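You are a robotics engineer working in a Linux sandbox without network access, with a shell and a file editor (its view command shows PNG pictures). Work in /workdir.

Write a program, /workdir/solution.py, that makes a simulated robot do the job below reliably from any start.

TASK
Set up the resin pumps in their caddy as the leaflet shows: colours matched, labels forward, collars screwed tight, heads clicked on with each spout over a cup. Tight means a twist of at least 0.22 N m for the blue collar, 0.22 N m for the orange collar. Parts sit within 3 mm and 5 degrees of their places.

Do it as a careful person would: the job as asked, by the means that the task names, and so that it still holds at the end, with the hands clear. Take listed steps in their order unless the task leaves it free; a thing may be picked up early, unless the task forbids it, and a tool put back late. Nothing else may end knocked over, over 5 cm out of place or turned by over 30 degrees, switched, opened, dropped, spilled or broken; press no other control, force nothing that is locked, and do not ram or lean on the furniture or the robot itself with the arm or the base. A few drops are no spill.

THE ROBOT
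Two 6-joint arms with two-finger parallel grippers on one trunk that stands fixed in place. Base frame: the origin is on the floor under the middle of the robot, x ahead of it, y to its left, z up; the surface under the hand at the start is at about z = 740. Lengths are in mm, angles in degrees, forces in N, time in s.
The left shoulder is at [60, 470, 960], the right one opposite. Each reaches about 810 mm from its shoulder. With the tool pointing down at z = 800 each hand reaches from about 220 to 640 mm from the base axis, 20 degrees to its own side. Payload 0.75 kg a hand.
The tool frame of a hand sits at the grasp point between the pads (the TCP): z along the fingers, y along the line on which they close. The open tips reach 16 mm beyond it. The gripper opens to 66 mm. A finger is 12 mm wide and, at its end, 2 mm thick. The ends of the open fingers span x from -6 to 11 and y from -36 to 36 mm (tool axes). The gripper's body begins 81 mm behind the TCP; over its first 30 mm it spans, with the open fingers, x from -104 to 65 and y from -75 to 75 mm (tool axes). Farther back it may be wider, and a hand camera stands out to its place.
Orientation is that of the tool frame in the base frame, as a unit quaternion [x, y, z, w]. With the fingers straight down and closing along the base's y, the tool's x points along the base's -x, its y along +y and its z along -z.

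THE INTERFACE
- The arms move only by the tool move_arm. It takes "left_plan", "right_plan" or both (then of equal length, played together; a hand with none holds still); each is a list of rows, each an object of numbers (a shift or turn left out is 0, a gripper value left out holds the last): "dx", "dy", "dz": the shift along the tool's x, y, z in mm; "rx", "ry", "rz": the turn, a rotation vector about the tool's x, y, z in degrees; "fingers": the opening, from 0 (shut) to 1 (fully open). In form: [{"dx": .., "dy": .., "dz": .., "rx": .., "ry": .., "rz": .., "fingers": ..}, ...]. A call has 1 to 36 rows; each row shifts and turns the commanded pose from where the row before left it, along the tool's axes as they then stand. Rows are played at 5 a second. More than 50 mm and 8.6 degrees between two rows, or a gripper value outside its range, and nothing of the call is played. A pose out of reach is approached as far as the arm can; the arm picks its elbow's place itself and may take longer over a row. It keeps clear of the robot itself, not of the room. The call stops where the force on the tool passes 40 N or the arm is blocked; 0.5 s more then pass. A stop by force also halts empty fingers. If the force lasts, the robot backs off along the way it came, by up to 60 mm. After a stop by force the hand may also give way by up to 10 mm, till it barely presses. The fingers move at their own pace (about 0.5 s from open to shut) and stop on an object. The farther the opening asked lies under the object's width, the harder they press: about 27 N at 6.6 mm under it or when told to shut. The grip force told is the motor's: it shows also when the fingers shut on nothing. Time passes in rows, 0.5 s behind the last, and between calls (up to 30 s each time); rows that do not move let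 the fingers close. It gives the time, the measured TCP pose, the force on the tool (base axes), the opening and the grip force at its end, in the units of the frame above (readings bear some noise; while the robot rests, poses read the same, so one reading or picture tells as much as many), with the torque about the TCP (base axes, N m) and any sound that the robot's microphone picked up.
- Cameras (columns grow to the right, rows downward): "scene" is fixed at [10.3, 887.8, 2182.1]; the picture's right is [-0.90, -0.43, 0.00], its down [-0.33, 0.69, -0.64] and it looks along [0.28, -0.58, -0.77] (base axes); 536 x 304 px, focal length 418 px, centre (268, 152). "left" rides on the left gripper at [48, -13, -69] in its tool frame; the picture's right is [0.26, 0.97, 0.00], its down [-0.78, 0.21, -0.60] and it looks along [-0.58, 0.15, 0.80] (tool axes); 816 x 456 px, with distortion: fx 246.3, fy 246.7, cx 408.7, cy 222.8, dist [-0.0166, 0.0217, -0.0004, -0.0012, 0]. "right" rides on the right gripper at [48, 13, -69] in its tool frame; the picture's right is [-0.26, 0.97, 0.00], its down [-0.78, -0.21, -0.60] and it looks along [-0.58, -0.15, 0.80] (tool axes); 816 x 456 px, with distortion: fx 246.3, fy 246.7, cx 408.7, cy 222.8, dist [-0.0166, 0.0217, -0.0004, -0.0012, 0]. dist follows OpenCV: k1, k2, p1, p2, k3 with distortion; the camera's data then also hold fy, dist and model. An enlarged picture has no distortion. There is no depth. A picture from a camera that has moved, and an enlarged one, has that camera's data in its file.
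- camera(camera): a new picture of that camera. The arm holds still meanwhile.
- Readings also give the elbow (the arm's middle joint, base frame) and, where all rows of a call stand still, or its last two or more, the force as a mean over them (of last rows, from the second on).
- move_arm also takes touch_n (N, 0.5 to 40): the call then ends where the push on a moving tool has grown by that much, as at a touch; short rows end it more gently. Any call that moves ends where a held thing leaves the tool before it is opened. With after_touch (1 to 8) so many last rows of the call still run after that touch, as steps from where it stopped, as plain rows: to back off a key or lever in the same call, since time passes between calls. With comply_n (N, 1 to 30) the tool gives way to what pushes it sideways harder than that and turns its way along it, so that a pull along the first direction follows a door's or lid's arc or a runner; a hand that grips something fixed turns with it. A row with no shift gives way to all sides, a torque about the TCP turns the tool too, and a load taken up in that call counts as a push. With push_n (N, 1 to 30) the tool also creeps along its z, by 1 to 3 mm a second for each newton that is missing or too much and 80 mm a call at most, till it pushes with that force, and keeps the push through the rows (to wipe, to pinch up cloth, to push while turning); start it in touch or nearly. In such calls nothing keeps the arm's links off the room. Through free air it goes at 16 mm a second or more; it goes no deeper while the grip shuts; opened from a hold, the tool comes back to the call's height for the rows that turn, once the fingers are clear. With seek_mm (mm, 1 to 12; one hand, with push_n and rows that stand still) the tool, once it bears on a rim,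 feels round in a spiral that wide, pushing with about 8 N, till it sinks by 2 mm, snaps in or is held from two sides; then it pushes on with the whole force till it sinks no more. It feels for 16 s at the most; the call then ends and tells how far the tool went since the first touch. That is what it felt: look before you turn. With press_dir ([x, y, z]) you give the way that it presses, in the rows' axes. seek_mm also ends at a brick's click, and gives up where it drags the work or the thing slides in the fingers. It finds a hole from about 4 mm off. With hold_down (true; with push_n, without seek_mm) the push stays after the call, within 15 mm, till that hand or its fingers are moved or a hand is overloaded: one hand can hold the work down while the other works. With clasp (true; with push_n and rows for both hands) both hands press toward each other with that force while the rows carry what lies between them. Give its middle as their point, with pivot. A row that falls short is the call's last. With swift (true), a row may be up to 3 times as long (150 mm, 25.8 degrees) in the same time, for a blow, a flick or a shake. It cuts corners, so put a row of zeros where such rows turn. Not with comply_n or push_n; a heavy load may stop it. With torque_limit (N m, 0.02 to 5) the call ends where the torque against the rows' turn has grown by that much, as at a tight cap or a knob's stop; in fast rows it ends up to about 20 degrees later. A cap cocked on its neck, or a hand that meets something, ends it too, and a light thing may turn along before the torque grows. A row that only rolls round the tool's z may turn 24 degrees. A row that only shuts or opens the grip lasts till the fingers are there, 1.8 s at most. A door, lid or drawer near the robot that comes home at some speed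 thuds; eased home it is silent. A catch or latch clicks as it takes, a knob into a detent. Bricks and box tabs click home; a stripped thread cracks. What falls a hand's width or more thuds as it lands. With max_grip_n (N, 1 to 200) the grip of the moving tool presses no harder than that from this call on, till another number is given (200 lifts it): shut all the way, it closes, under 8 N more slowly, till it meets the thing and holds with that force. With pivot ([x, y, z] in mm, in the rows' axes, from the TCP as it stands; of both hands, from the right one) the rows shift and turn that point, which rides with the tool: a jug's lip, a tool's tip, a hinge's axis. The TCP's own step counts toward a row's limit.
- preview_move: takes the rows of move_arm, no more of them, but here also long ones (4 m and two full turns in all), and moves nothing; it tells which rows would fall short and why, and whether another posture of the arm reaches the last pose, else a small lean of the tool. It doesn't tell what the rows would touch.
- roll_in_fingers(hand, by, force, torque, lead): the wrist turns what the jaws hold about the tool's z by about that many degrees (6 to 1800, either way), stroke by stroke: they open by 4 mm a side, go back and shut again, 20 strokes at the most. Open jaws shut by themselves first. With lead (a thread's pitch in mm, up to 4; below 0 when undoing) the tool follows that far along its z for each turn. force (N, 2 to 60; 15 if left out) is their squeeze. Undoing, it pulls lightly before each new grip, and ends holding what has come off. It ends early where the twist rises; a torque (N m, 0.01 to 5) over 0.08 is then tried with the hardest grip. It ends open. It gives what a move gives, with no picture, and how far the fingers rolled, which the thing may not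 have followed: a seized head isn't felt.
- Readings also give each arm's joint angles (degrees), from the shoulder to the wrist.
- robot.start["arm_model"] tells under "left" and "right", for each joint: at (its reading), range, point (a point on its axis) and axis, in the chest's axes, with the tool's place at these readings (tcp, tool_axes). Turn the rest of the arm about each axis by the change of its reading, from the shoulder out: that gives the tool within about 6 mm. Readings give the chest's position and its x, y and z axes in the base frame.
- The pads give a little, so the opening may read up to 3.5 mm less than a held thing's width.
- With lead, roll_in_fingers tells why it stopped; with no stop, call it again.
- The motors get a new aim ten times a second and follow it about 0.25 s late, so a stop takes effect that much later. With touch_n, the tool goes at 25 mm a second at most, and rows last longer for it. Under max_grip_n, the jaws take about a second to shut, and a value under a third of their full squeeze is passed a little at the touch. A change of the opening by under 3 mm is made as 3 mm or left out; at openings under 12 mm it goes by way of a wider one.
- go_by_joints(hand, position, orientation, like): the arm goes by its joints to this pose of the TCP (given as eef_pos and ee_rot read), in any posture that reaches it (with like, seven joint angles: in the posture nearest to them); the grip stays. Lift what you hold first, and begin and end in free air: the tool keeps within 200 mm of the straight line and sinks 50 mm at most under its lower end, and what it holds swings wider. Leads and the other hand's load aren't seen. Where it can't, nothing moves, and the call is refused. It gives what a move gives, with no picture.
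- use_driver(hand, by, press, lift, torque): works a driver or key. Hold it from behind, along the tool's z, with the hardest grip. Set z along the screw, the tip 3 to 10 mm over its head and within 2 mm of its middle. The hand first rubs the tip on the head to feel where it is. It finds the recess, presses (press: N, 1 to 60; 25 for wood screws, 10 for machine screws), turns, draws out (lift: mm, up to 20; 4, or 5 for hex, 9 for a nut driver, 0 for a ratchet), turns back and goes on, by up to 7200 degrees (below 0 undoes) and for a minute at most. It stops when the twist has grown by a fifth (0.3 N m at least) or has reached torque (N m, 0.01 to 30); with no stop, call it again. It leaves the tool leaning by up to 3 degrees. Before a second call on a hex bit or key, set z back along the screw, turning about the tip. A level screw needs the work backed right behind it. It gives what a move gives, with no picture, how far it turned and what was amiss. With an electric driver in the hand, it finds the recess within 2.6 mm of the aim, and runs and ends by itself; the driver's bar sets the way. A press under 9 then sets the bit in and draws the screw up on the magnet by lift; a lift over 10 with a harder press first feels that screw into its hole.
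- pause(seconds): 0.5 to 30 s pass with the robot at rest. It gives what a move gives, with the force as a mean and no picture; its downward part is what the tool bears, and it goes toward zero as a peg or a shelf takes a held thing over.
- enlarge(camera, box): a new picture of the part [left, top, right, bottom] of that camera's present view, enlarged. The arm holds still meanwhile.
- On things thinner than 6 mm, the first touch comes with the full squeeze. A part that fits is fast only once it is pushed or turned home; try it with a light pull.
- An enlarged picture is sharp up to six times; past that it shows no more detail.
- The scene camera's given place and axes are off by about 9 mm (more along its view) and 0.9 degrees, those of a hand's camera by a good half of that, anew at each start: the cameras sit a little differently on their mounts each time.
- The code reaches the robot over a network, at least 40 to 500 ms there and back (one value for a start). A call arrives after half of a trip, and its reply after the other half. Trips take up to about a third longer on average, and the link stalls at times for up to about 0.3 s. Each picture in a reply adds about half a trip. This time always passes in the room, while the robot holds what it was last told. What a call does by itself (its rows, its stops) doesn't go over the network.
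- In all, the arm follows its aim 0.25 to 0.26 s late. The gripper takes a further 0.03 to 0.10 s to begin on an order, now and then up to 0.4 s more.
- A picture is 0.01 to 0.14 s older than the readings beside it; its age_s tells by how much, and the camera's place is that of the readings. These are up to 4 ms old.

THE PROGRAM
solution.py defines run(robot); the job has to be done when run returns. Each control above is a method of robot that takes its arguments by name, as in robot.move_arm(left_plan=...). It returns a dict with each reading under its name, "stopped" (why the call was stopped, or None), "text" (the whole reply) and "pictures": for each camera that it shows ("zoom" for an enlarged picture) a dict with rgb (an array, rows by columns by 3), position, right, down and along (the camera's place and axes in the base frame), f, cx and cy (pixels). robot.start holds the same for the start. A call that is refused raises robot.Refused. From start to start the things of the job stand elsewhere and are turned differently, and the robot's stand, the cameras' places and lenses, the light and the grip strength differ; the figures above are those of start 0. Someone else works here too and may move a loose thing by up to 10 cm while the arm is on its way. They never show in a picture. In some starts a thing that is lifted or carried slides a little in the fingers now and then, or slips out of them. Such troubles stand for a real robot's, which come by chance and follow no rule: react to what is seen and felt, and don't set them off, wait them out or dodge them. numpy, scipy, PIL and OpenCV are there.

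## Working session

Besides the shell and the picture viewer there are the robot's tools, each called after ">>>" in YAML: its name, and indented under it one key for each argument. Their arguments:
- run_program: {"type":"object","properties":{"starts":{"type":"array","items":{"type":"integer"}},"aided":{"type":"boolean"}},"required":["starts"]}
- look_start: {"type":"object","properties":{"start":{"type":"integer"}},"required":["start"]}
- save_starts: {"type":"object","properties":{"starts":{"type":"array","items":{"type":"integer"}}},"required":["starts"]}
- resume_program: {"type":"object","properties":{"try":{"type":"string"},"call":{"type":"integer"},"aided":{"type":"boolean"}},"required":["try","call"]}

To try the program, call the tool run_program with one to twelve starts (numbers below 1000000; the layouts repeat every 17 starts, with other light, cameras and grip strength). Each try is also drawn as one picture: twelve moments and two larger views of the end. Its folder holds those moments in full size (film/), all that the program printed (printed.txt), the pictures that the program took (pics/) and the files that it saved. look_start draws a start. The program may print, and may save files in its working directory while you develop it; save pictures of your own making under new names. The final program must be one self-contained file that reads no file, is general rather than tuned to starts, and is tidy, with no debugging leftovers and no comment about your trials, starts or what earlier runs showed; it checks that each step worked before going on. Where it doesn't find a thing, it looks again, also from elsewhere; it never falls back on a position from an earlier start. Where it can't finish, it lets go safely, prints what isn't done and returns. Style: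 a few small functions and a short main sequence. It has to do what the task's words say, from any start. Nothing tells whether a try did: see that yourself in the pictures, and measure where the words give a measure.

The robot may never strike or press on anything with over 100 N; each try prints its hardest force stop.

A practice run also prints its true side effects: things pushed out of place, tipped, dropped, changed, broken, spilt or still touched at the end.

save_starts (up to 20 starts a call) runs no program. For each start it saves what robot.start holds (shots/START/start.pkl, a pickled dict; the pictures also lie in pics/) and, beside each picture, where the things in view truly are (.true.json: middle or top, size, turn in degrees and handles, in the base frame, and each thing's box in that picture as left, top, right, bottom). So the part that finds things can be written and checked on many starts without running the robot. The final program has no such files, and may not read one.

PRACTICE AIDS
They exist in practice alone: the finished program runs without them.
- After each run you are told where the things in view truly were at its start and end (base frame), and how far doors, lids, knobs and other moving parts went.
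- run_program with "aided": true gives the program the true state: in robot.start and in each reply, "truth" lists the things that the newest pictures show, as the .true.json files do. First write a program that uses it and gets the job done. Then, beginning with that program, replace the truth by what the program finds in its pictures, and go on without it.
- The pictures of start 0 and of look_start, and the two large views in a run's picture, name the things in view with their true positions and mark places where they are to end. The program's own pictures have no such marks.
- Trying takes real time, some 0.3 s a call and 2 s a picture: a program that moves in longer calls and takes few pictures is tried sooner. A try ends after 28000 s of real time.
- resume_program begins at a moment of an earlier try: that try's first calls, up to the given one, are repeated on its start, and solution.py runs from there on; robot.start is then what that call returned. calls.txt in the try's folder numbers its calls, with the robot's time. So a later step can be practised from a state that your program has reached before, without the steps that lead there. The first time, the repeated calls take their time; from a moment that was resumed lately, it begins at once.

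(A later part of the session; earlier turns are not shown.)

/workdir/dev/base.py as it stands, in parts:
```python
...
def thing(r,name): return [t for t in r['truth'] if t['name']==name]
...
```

View /workdir/v/a.png

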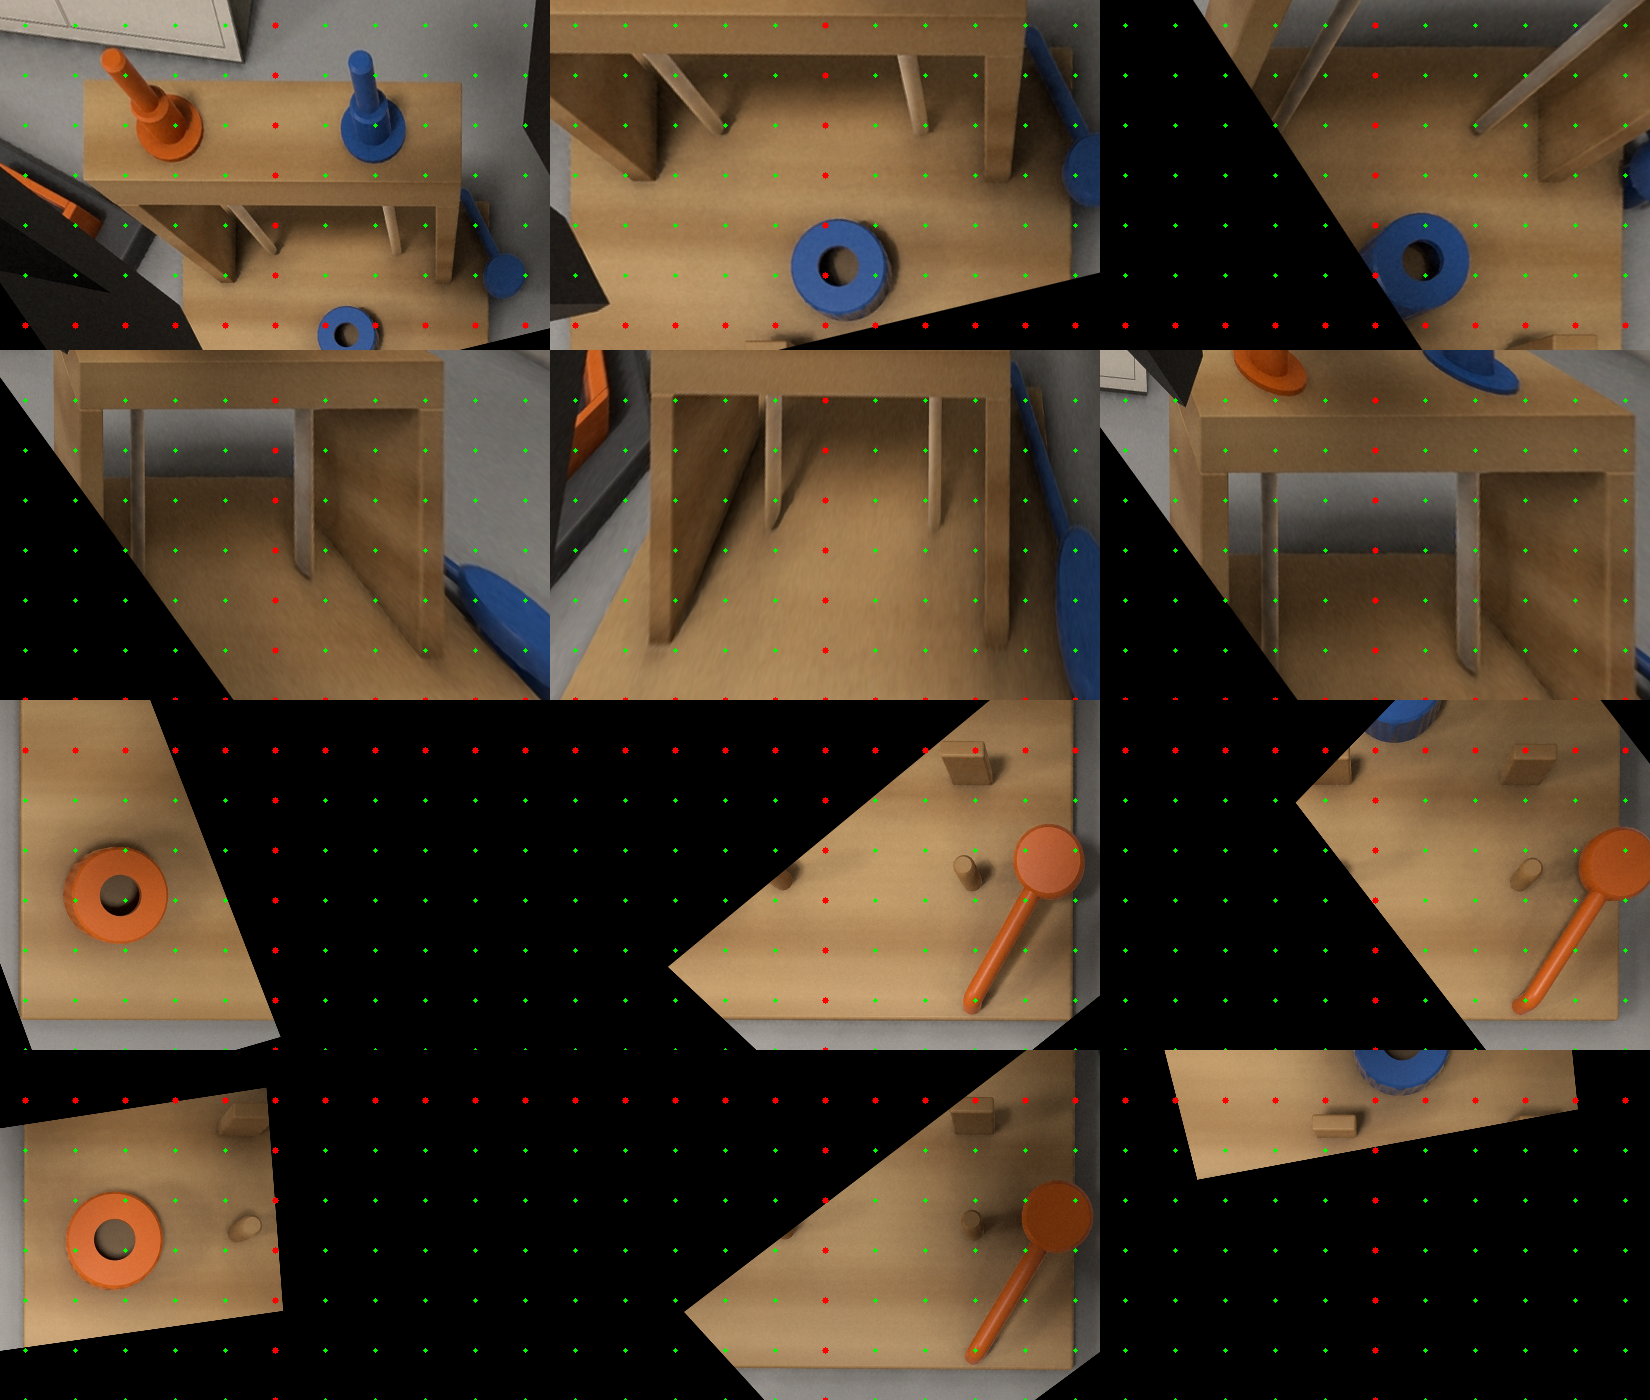

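View /workdir/v/b.png

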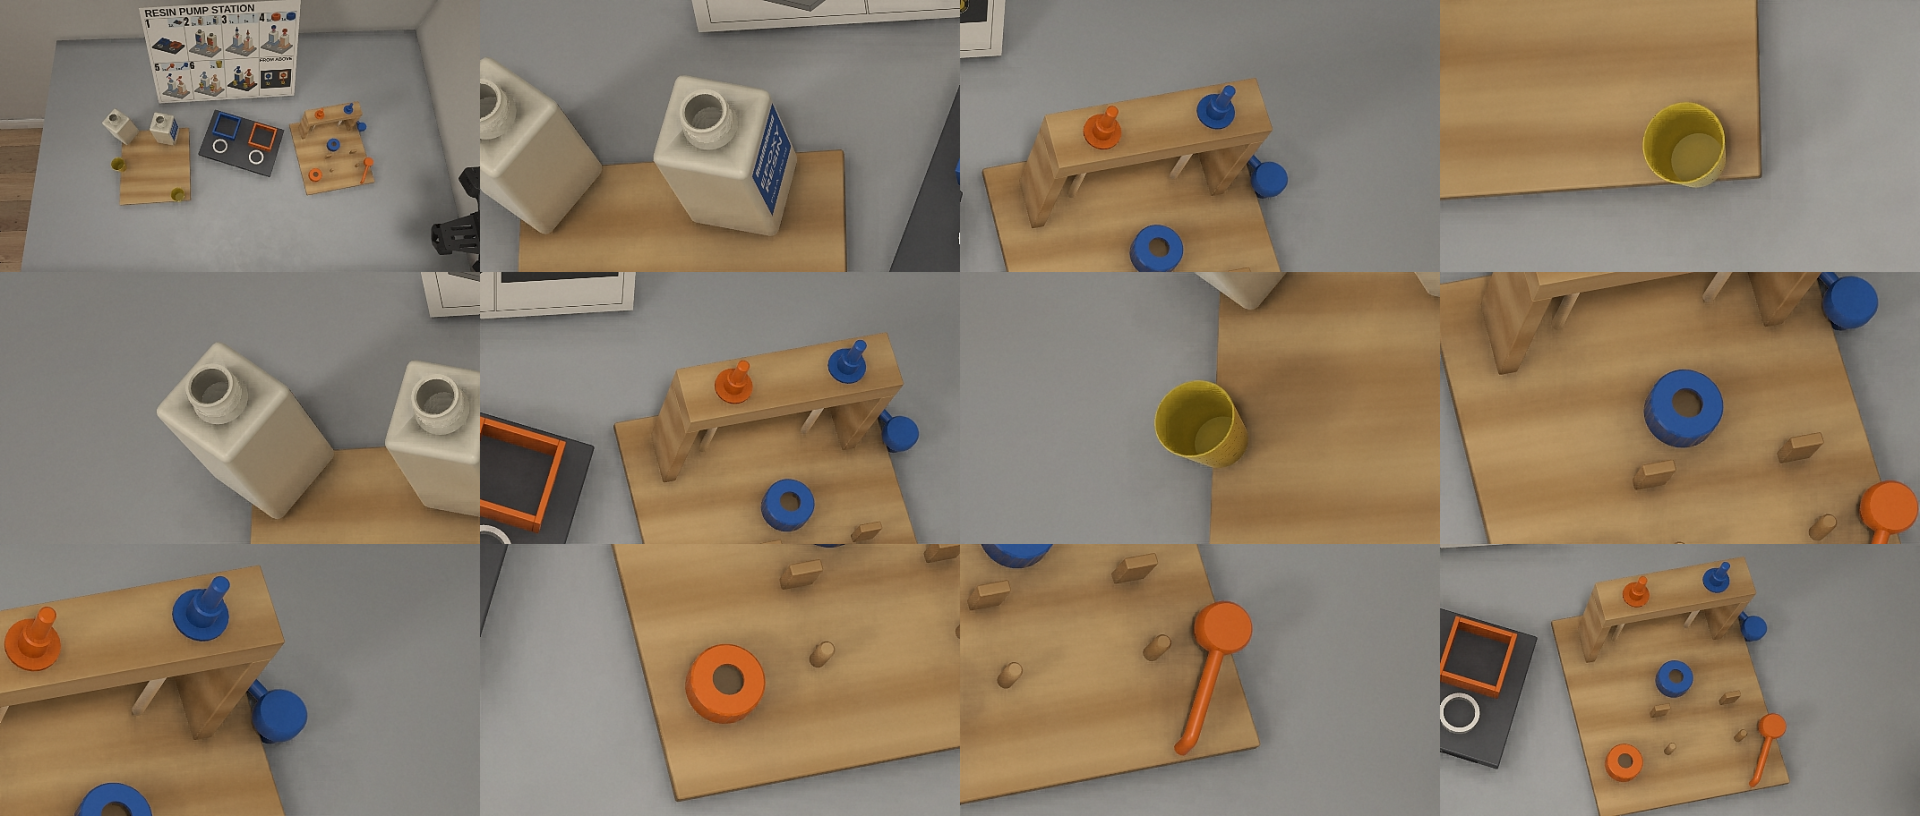

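```bash
cd /workdir
mkdir -p src; cat > src/a_geometry.py <<'E'
"""Sets up two resin pumps in their caddy: bottles, pumps, collars, heads and cups.

The hand cameras fit solid models to their pictures. One Kalman filter holds the
poses of all things together with the errors of both arms. Grips and paths are
chosen by reach and clearance, and every step is looked at before the next begins.
Lengths are in mm, angles in degrees, forces in N.
"""
import itertools

import cv2
import numpy as np
from numpy.linalg import inv, norm
from scipy.spatial import ConvexHull, cKDTree
from scipy.spatial.transform import Rotation

TABLE = 740.0
WORK_AREA = ((180, -640), (760, 520))
COLOURS = ("blue", "orange")
UP = np.array([0.0, 0.0, 1.0])


class Trouble(Exception):
    """A step did not go as it should."""


# ---------------------------------------------------------------- rigid motions

def shift(x=0.0, y=0.0, z=0.0):
    """A translation; arrays give a stack of them."""
    offset = np.stack(np.broadcast_arrays(x, y, z), -1)
    T = np.zeros(offset.shape[:-1] + (4, 4)) + np.eye(4)
    T[..., :3, 3] = offset
    return T


def turn(axis, angle):
    """A rotation about "x", "y" or "z"; an array gives a stack of them."""
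    i, j = {"x": (1, 2), "y": (2, 0), "z": (0, 1)}[axis]
    angle = np.radians(angle)
    T = np.zeros(np.shape(angle) + (4, 4)) + np.eye(4)
    T[..., i, i] = T[..., j, j] = np.cos(angle)
    T[..., j, i], T[..., i, j] = np.sin(angle), -np.sin(angle)
    return T


def twist(v):
    """The motion with shift v[:3] and rotation vector v[3:]."""
    T = shift(*v[:3])
    T[:3, :3] = cv2.Rodrigues(np.radians(np.array(v[3:], float)))[0]
    return T


def untwist(T):
    return np.r_[T[:3, 3], Rotation.from_matrix(T[:3, :3]).as_rotvec(degrees=True)]


def adjoint(T):
    """Takes a small twist from the axes of T to the axes in which T is given."""
    A = np.zeros((6, 6))
    A[:3, :3] = A[3:, 3:] = T[:3, :3]
    A[:3, 3:] = np.radians(np.cross(T[:3, 3], T[:3, :3].T).T)
    return A


def carry(T, points):
    """The points moved by T, or by each of a stack."""
    return np.atleast_2d(points) @ np.swapaxes(T[..., :3, :3], -1, -2) + T[..., None, :3, 3]


def unit(v):
    return v / (norm(v, axis=-1, keepdims=True) + 1e-12)


def angle_between(a, b):
    return np.degrees(np.arccos(np.clip((unit(a) * unit(b)).sum(-1), -1, 1)))


def aligning(a, b):
    """The least rotation that takes direction a to direction b."""
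    return twist(np.r_[0, 0, 0, unit(np.cross(a, b) + 1e-12) * angle_between(a, b)])


def blend(A, B, share):
    """The pose that lies this share of the straight way from A to B."""
    return A @ twist(untwist(inv(A) @ B) * share)


def combos(*values):
    """All combinations of the values, as one array for each argument."""
    return np.array(list(itertools.product(*values)), float).T


def yaw_of(T):
    return np.degrees(np.arctan2(T[1, 0], T[0, 0]))


def wrap(angle):
    return (angle + 180) % 360 - 180


# ---------------------------------------------------------------- solid models

class Piece:
    """A convex solid of one colour."""

    def __init__(self, corners, colour):
        self.corners, self.colour = np.array(corners, float), colour
        hull = ConvexHull(self.corners)
        self.planes = np.unique(hull.equations.round(4), axis=0)
        self.faces = self.corners[hull.simplices]

    def skin(self, gap):
        """Points on the surface, about this far apart."""
        points = []
        for face in self.faces:
            a, b, c = np.roll(face, -norm(face[[1, 2, 0]] - face[[2, 0, 1]], axis=1).argmin(), 0)
            along = np.linspace(0, 1, int(2 * max(norm(b - a), norm(c - a)) / gap) + 2)
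            across = np.linspace(0, 1, int(2 * norm(c - b) / gap) + 2)
            points.append(a + along[:, None, None] * (b - a + across[:, None] * (c - b)))
        points = np.vstack([self.corners] + [p.reshape(-1, 3) for p in points])
        return points[np.unique(np.round(points / gap), axis=0, return_index=True)[1]]


def box(xs, ys, zs, colour, bevel=0.0):
    corners = combos(xs, ys, zs).T
    if not bevel:
        return Piece(corners, colour)
    outward = np.sign(corners - corners.mean(0))[:, None]
    rounding = unit(combos((0, 1), (0, 1), (0, 1)).T[1:]) - 1
    return Piece((corners[:, None] + outward * bevel * rounding).reshape(-1, 3), colour)


def lathe(profile, colour, at=np.eye(4), sides=32):
    """A body of revolution about z through the (radius, height) pairs."""
    rings = turn("z", np.arange(sides) * 360 / sides)
    corners = carry(rings, [(1.003 * r, 0, z) for r, z in profile]).reshape(-1, 3)
    return Piece(carry(at, corners), colour)


def hole(radius, z, at=np.eye(4)):
    return lathe([(radius, z - 0.02), (radius, z + 0.02)], "hole", at)


def rod(start, end, radius, colour, round_end=False):
    way = np.subtract(end, start)
    dome = [(0.87 * radius, norm(way) + 0.5 * radius), (0.5 * radius, norm(way) + 0.87 * radius)]
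    profile = [(radius, 0), (radius, norm(way))] + (dome if round_end else [])
    return lathe(profile, colour, shift(*start) @ aligning(UP, way), 20)


POCKET = {"blue": (-55, 28), "orange": (55, 28)}
RING = {"blue": (-55, -34), "orange": (55, -34)}
RACK_HOLE = {"blue": (40, 75, 132), "orange": (-40, 75, 132)}
CADDY_FLOOR, POCKET_RIM, BOTTLE_HEIGHT, STEM_TOP = 16, 40, 128, 35.8


def caddy_pieces():
    pieces = [box((-110, 110), (-75, 75), (0, CADDY_FLOOR), "dark", 2)]
    span, height = np.array([-33.5, 33.5]), (CADDY_FLOOR, POCKET_RIM)
    for colour in COLOURS:
        x, y = POCKET[colour]
        for wall in (np.array([-33.5, -28.75]), np.array([28.75, 33.5])):
            pieces += [box(x + wall, y + span, height, colour), box(x + span, y + wall, height, colour)]
        at = shift(*RING[colour])
        pieces += [lathe([(21, CADDY_FLOOR), (21, 24)], "white", at), hole(16.4, 24, at)]
    return pieces


def board_pieces():
    return [box((-100, 100), (-110, 110), (0, 8), "wood")]


def rack_pieces():
    pieces = board_pieces() + [box((-75, 75), (55, 95), (114, 132), "wood")]
    pieces += [box(xs, (55, 95), (8, 114), "wood") for xs in ((-75, -65), (65, 75))]
    for x in (-15, 60):
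        pieces += [lathe([(4, 8), (4, 30)], "wood", shift(x, -54), 12),
                   box((x - 8, x + 8), (-17, -11), (8, 32), "wood")]
    return pieces


def leaflet_pieces():
    return [Piece([(x, y + back, z) for x in (-210, 210) for y, z in ((-96, 0), (90, 265))
                   for back in (0, 5)], "paper")]


def bottle_pieces():
    return [box((-28, 28), (-28, 28), (0, 108.5), "cream", 4.4),
            lathe([(13.7, 108.5), (13.7, 125.5), (13.2, BOTTLE_HEIGHT)], "cream"),
            hole(10.4, BOTTLE_HEIGHT)]


def pump_pieces(colour):
    return [lathe([(13, 0), (13, 1.6)], colour), lathe([(7, 1.6), (7, 15)], colour),
            lathe([(4, 15), (4, 35.3), (3.5, STEM_TOP)], colour),
            lathe([(9, -16), (9, 0)], "tube"), lathe([(3, -120), (3, -16)], "tube", sides=16)]


def collar_pieces(colour):
    return [lathe([(17.85, 0), (17.85, 16.4), (17, 17.5)], colour), hole(7.6, 17.5), hole(14.5, 0)]


def head_pieces(colour):
    return [lathe([(8.5, 0), (8.5, 12.5)], colour), hole(5.1, 0),
            lathe([(8.5, 12.5), (13, 15.4), (13, 21.5), (11.8, 25)], colour),
            rod((8, 0, 20.2), (58.2, 0, 18), 3.5, colour, round_end=True),
            rod((58.2, 0, 18), (62.4, 0, 7.8), 3.5, colour)]


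def cup_pieces():
    return [lathe([(13.8, 0), (19, 42.3)], "yellow")]


def finger_pieces(side):
    """The finger on this side of the tool's y, with the gripper shut."""
    def section(z, xs, ys):
        return [(x, side * y, z) for x in xs for y in ys]
    tip = section(16, (-2.3, 7.7), (-0.06, 1.58))
    middle = section(-30, (-18.9, 16.9), (4.55, 21.95))
    root = section(-45, (-26, 28), (5, 28)) + section(-73, (-20, 20), (5, 30))
    return [Piece(tip + middle, "finger"), Piece(middle + root, "robot")]


def gripper_pieces(side):
    """Rail, motor, wrist, camera and housing of the hand on this side of the robot."""
    housing = [(x, y, z) for y in (-23, 23) for x, z in ((-100, -102), (-114, -126), (-74, -153), (-56, -122))]
    return [box((-22, 26), (-75, 75), (-99, -73), "robot"), box((-60, 24), (-25, 25), (-142, -99), "robot"),
            lathe([(36, -230), (36, -142)], "robot", sides=8), Piece(housing, "robot"),
            box((40, 65), (-13 * side - 12, -13 * side + 12), (-92, -70), "robot")]


E
cat > src/b_world.py <<'E'
# ---------------------------------------------------------------- what is known of the world

class World:
    """The robot, the things, and the covariance of all that is estimated."""

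    def begin(self, robot):
        self.robot, self.frames, self.things, self.arms = robot, [], [], []
        self.covariance = np.zeros((0, 0))

    def enrol(self, frame, spread):
        """Adds the frame's unknowns to the filter and gives their place in it."""
        count = len(self.covariance)
        self.frames.append(frame)
        self.covariance = np.pad(self.covariance, (0, len(spread)))
        block = slice(count, count + len(spread))
        self.covariance[block, block] = np.diag(np.square(spread))
        return block

    def fuse(self, residual, noise):
        """An iterated Kalman update; residual() gives the misfit and its Jacobian."""
        P, done = self.covariance, np.zeros(len(self.covariance))
        for _ in range(3):
            misfit, H = residual()
            gain = np.linalg.solve(H @ P @ H.T + noise, H @ P).T
            step = gain @ (H @ done - misfit) - done
            for frame in self.frames:
                frame.nudge(step[frame.block])
            done += step
        P = P - gain @ H @ P
        self.covariance = (P + P.T) / 2

    def solids(self, *without):
        """Everything with a known place that can hide or be hit."""
        parts = [part for arm in self.arms for part in arm.parts]
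        return [thing for thing in self.things + parts if thing.known and thing not in without]


world = World()


class Frame:
    """A pose that is estimated relative to a parent, or to the robot's base."""

    def __init__(self, parent, local, spread):
        self.parent, self.local = parent, local
        self.block = world.enrol(self, spread)

    def pose(self):
        return self.parent.pose() @ self.local if self.parent else self.local

    def jacobian(self):
        """How the pose moves, in base axes, with each unknown of the filter."""
        J = self.parent.jacobian() if self.parent else np.zeros((6, len(world.covariance)))
        J[:, self.block] = adjoint(self.pose())
        return J

    def nudge(self, step):
        self.local = self.local @ twist(step)

    def loosen(self, spread):
        """The frame may have moved by so much along and about its own axes."""
        world.covariance[self.block, self.block] += np.diag(np.square(spread))


def spread(mm, degrees):
    return np.repeat([mm, degrees], 3).astype(float)


class Thing(Frame):
    """A body made of convex pieces."""

    def __init__(self, kind, pieces, colour=None, gaps=None):
        super().__init__(None, np.eye(4), np.zeros(6))
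        self.kind, self.pieces, self.colour, self.known = kind, pieces, colour, False
        self.corners = np.vstack([piece.corners for piece in pieces])
        self.centre = (self.corners.min(0) + self.corners.max(0)) / 2
        self.radius = norm(self.corners - self.centre, axis=1).max()
        self.cloud = np.vstack([piece.skin(3 + self.radius / 50) for piece in pieces])
        self.labels = np.zeros((4, 3))

    def __str__(self):
        return f"{self.colour} {self.kind}" if self.colour else self.kind

    def middle(self):
        return carry(self.pose(), self.centre)[0]

    def put(self, T, doubt, parent=None):
        """Takes the thing to be at T and to go with parent, whatever was believed before."""
        self.parent, self.local, self.known = parent, inv(parent.pose()) @ T if parent else T, True
        world.covariance[self.block, :] = world.covariance[:, self.block] = 0
        self.loosen(doubt)


E
cat > src/c_arm.py <<'E'
# ---------------------------------------------------------------- the arms

UPPER_ARM, FOREARM, HAND = (59.55, 300.0), 300.0, 199.7
JOINT_LIMITS = np.array([[-120, -100, 6, -171, -101, -171], [120, 66, 174, 171, 122, 171]])
JOINT_PLAY = np.array([0.25, 0.65, 0.3, 0.15, 0.18, 0.33])
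FULL_OPENING = 66.0
FLANGE = turn("y", 90)


class Arm:
    """One arm, with the errors of its joint readings as unknowns of the filter.

    Each joint has a fixed offset and one that wanders with the posture, and
    shoulder, elbow and wrist sag under the weight that they hold out.
    """
    OFFSET, WANDER, SAG = [0.8, 1.0, 1.2, 2.5, 2.5, 2.5], [0.08, 0.12, 0.12, 0.2, 0.2, 0.2], [0.5] * 3

    def __init__(self, name, side):
        self.name, self.side = name, side
        self.shoulder = np.array([60.0, 470 * side, 960])
        self.block = world.enrol(self, self.OFFSET + self.WANDER + self.SAG)
        self.errors = np.zeros(15)
        right, along = np.array([0.2555 * side, 0.9668, 0]), unit(np.array([-0.5763, 0.1523 * side, 0.8029]))
        right = unit(right - along * (along @ right))
        self.mount = shift(47.7, -12.6 * side, -68.9)
        self.mount[:3, :3] = np.c_[right, np.cross(along, right), along]
        self.camera = Frame(self, self.mount, spread(4.5, 0.5))
        self.fingers = [Thing("finger", finger_pieces(s)) for s in (-1, 1)]
        self.parts = self.fingers + [Thing("gripper", gripper_pieces(side))]
        for part in self.parts:
            part.parent, part.known = self, True
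        self.held, self.readings, self.aim, self.grey = None, None, None, None
        self.note(world.robot.start)

    def links(self, q):
        """The frames of the six joints and of the tool, at angles q or a stack of them."""
        q = np.moveaxis(q, -1, 0)
        waist = shift(*self.shoulder) @ turn("z", q[0])
        shoulder = waist @ turn("y", q[1])
        elbow = shoulder @ shift(UPPER_ARM[0], 0, UPPER_ARM[1]) @ turn("y", q[2] - 90)
        roll = elbow @ shift(FOREARM) @ turn("x", q[3])
        bend = roll @ turn("y", q[4])
        spin = bend @ turn("x", q[5])
        return waist, shoulder, elbow, roll, bend, spin, spin @ shift(HAND) @ FLANGE

    def forward(self, q):
        return self.links(q)[-1]

    def inverse(self, T, bend):
        """The joint angles for tool poses T with the wrist bent to that side (1 or -1)."""
        x, y, z = np.moveaxis(T[..., :3, 3] - HAND * T[..., :3, 2] - self.shoulder, -1, 0)
        upper, span = np.hypot(*UPPER_ARM), np.sqrt(x * x + y * y + z * z)
        with np.errstate(invalid="ignore"):
            lift = np.arccos((upper ** 2 + span ** 2 - FOREARM ** 2) / (2 * upper * span))
            fold = np.arccos((span ** 2 - upper ** 2 - FOREARM ** 2) / (2 * upper * FOREARM))
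        rise = np.arctan2(z, np.hypot(x, y)) + lift
        waist, pitch = np.degrees(np.arctan2(y, x)), np.degrees(fold - rise)
        shoulder = np.degrees(np.arctan2(*UPPER_ARM[::-1]) - rise)
        M = turn("y", -pitch) @ turn("z", -waist) @ T @ FLANGE.T
        wrist = [np.arctan2(bend * M[..., 1, 0], -bend * M[..., 2, 0]), bend * np.arccos(M[..., 0, 0].clip(-1, 1)),
                 np.arctan2(bend * M[..., 0, 1], bend * M[..., 0, 2])]
        return np.stack([waist, shoulder, pitch + 90 - shoulder, *np.degrees(wrist)], -1)

    def error_map(self, q):
        """How the unknowns make up the error of each joint reading."""
        links = self.links(q)
        lever = [(links[-1][:3, 3] - links[j][:3, 3]) @ np.cross(links[j][:3, 1], UP) for j in (1, 2, 4)]
        sag = np.zeros((6, 3))
        sag[(1, 2, 4), (0, 1, 2)] = np.divide(lever, (600, 400, HAND))
        return np.c_[np.eye(6), np.eye(6), sag]

    def joints(self):
        """The true joint angles, as far as they are known."""
        return self.readings + self.to_joints @ self.errors

    def pose(self):
        if self.true_pose is None:
            self.true_pose = self.forward(self.joints()) @ self.leftover
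        return self.true_pose

    def jacobian(self):
        J = np.zeros((6, len(world.covariance)))
        screws = [adjoint(T)[:, axis] for T, axis in zip(self.links(self.joints()), (5, 4, 4, 3, 4, 3))]
        J[:, self.block] = np.transpose(screws) @ self.to_joints
        return J

    def nudge(self, step):
        self.errors, self.true_pose = self.errors + step, None

    def note(self, reply):
        """Takes in the readings of a reply."""
        angles = np.delete(reply[self.name + "_joint angles"], 2) * np.array([-self.side, 1, 1] + [-self.side, 1, -self.side])
        if self.readings is not None:
            self.let_wander(norm(angles - self.readings))
        self.readings, self.to_joints = angles, self.error_map(angles)
        self.opening = reply[self.name + "_gripper_width"]
        self.force = np.array(reply[self.name + "_force"])
        for finger, side in zip(self.fingers, (-1, 1)):
            finger.local = shift(y=side * self.opening / 2)
        T = shift(*reply[self.name + "_eef_pos"])
        T[:3, :3] = Rotation.from_quat(reply[self.name + "_ee_rot"]).as_matrix()
        self.note_pose(T)

    def note_pose(self, T):
        self.leftover, self.true_pose = inv(self.forward(self.readings)) @ T, None

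    def let_wander(self, travel):
        keep, P = np.exp(-travel / 90), world.covariance
        rows = np.arange(6, 12) + self.block.start
        P[rows, :] *= keep
        P[:, rows] *= keep
        P[rows, rows] += (1 - keep ** 2) * np.square(self.WANDER)
        self.errors[6:12] *= keep

    def other(self):
        return next(arm for arm in world.arms if arm is not self)


def command(name, **arguments):
    """Calls a control of the robot and takes in its readings."""
    try:
        reply = getattr(world.robot, name)(**arguments)
    except world.robot.Refused as refusal:
        raise Trouble(f"{name} was refused: {refusal}") from None
    for arm in world.arms:
        arm.note(reply)
    return reply


def rows_through(poses, mm, degrees):
    """Rows for move_arm that lead along the poses in steps no longer than given."""
    steps = np.array([untwist(inv(A) @ B) for A, B in zip(poses, poses[1:])])
    time = np.r_[0, np.cumsum(np.maximum(norm(steps[:, :3], axis=1) / mm, norm(steps[:, 3:], axis=1) / degrees) + 1e-6)]
    marks = np.interp(np.linspace(0, time[-1], int(time[-1]) + 2), time, np.arange(len(poses)))
    stops = [poses[k] @ twist(steps[k] * (mark - k)) for mark in marks for k in [min(int(mark), len(steps) - 1)]]
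    return [dict(zip(("dx", "dy", "dz", "rx", "ry", "rz"), untwist(inv(A) @ B).tolist()))
            for A, B in zip(stops, stops[1:])]


def follow(arm, path, mm=35, degrees=8, opening=None, **options):
    """Moves through these joint angles, leading each joint by its play; gives why it stopped."""
    start = arm.joints()
    lead = np.zeros(6) if arm.aim is None else np.clip(arm.aim - arm.readings, -JOINT_PLAY, JOINT_PLAY)
    aims, reached = [arm.readings + lead], start
    for q in path:
        moves = np.abs(q - reached) > 0.1
        lead, reached = np.where(moves, np.sign(q - reached) * JOINT_PLAY, lead), np.where(moves, q, reached)
        aims.append(reached - start + arm.readings + lead - (arm.error_map(q) - arm.to_joints) @ arm.errors)
    rows = rows_through(arm.forward(np.array(aims)), mm, degrees)
    if opening is not None:
        rows[0]["fingers"] = float(np.clip(opening / FULL_OPENING, 0, 1))
    for first in range(0, len(rows), 36):
        stopped = command("move_arm", **{arm.name + "_plan": rows[first:first + 36]}, **options)["stopped"]
        if stopped:
            break
    arm.aim = None if stopped else aims[-1]
    return stopped


def straight_path(arm, start, goal):
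    """The joint angles that take the tool straight from joint angles start to pose goal."""
    T = arm.forward(start)
    way = untwist(inv(T) @ goal)
    count = int(norm(way[:3]) / 5 + norm(way[3:]) / 3) + 1
    path = arm.inverse(np.array([T @ twist(way * (k + 1) / count) for k in range(count)]), np.sign(start[4]))
    smooth = np.abs(np.diff(np.vstack([start, path]), axis=0)).max() < 30
    if not (smooth and np.all((path > JOINT_LIMITS[0] - 3) & (path < JOINT_LIMITS[1] + 3))):
        raise Trouble(f"the {arm.name} arm cannot go straight there")
    return path


def slide(arm, goal, mm=15, **options):
    """Moves the tool straight to a pose; gives why it stopped on the way, if it did."""
    return follow(arm, straight_path(arm, arm.joints(), goal @ inv(arm.leftover)), mm, 6, **options)


def settle(arm, goal, tolerance, point=(0, 0, 0), tries=6):
    """Corrects the pose till this point of the tool is where goal puts it."""
    for _ in range(tries):
        miss = norm(carry(arm.pose(), point) - carry(goal, point))
        if miss < tolerance and norm(untwist(inv(goal) @ arm.pose())[3:]) < tolerance:
            return
        if slide(arm, goal):
            raise Trouble(f"the {arm.name} hand ran into something")


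def set_fingers(arm, opening, **options):
    rows = [{"fingers": float(np.clip(opening / FULL_OPENING, 0, 1))}, {}]
    command("move_arm", **{arm.name + "_plan": rows}, **options)


E
```

```text
(no output)
```

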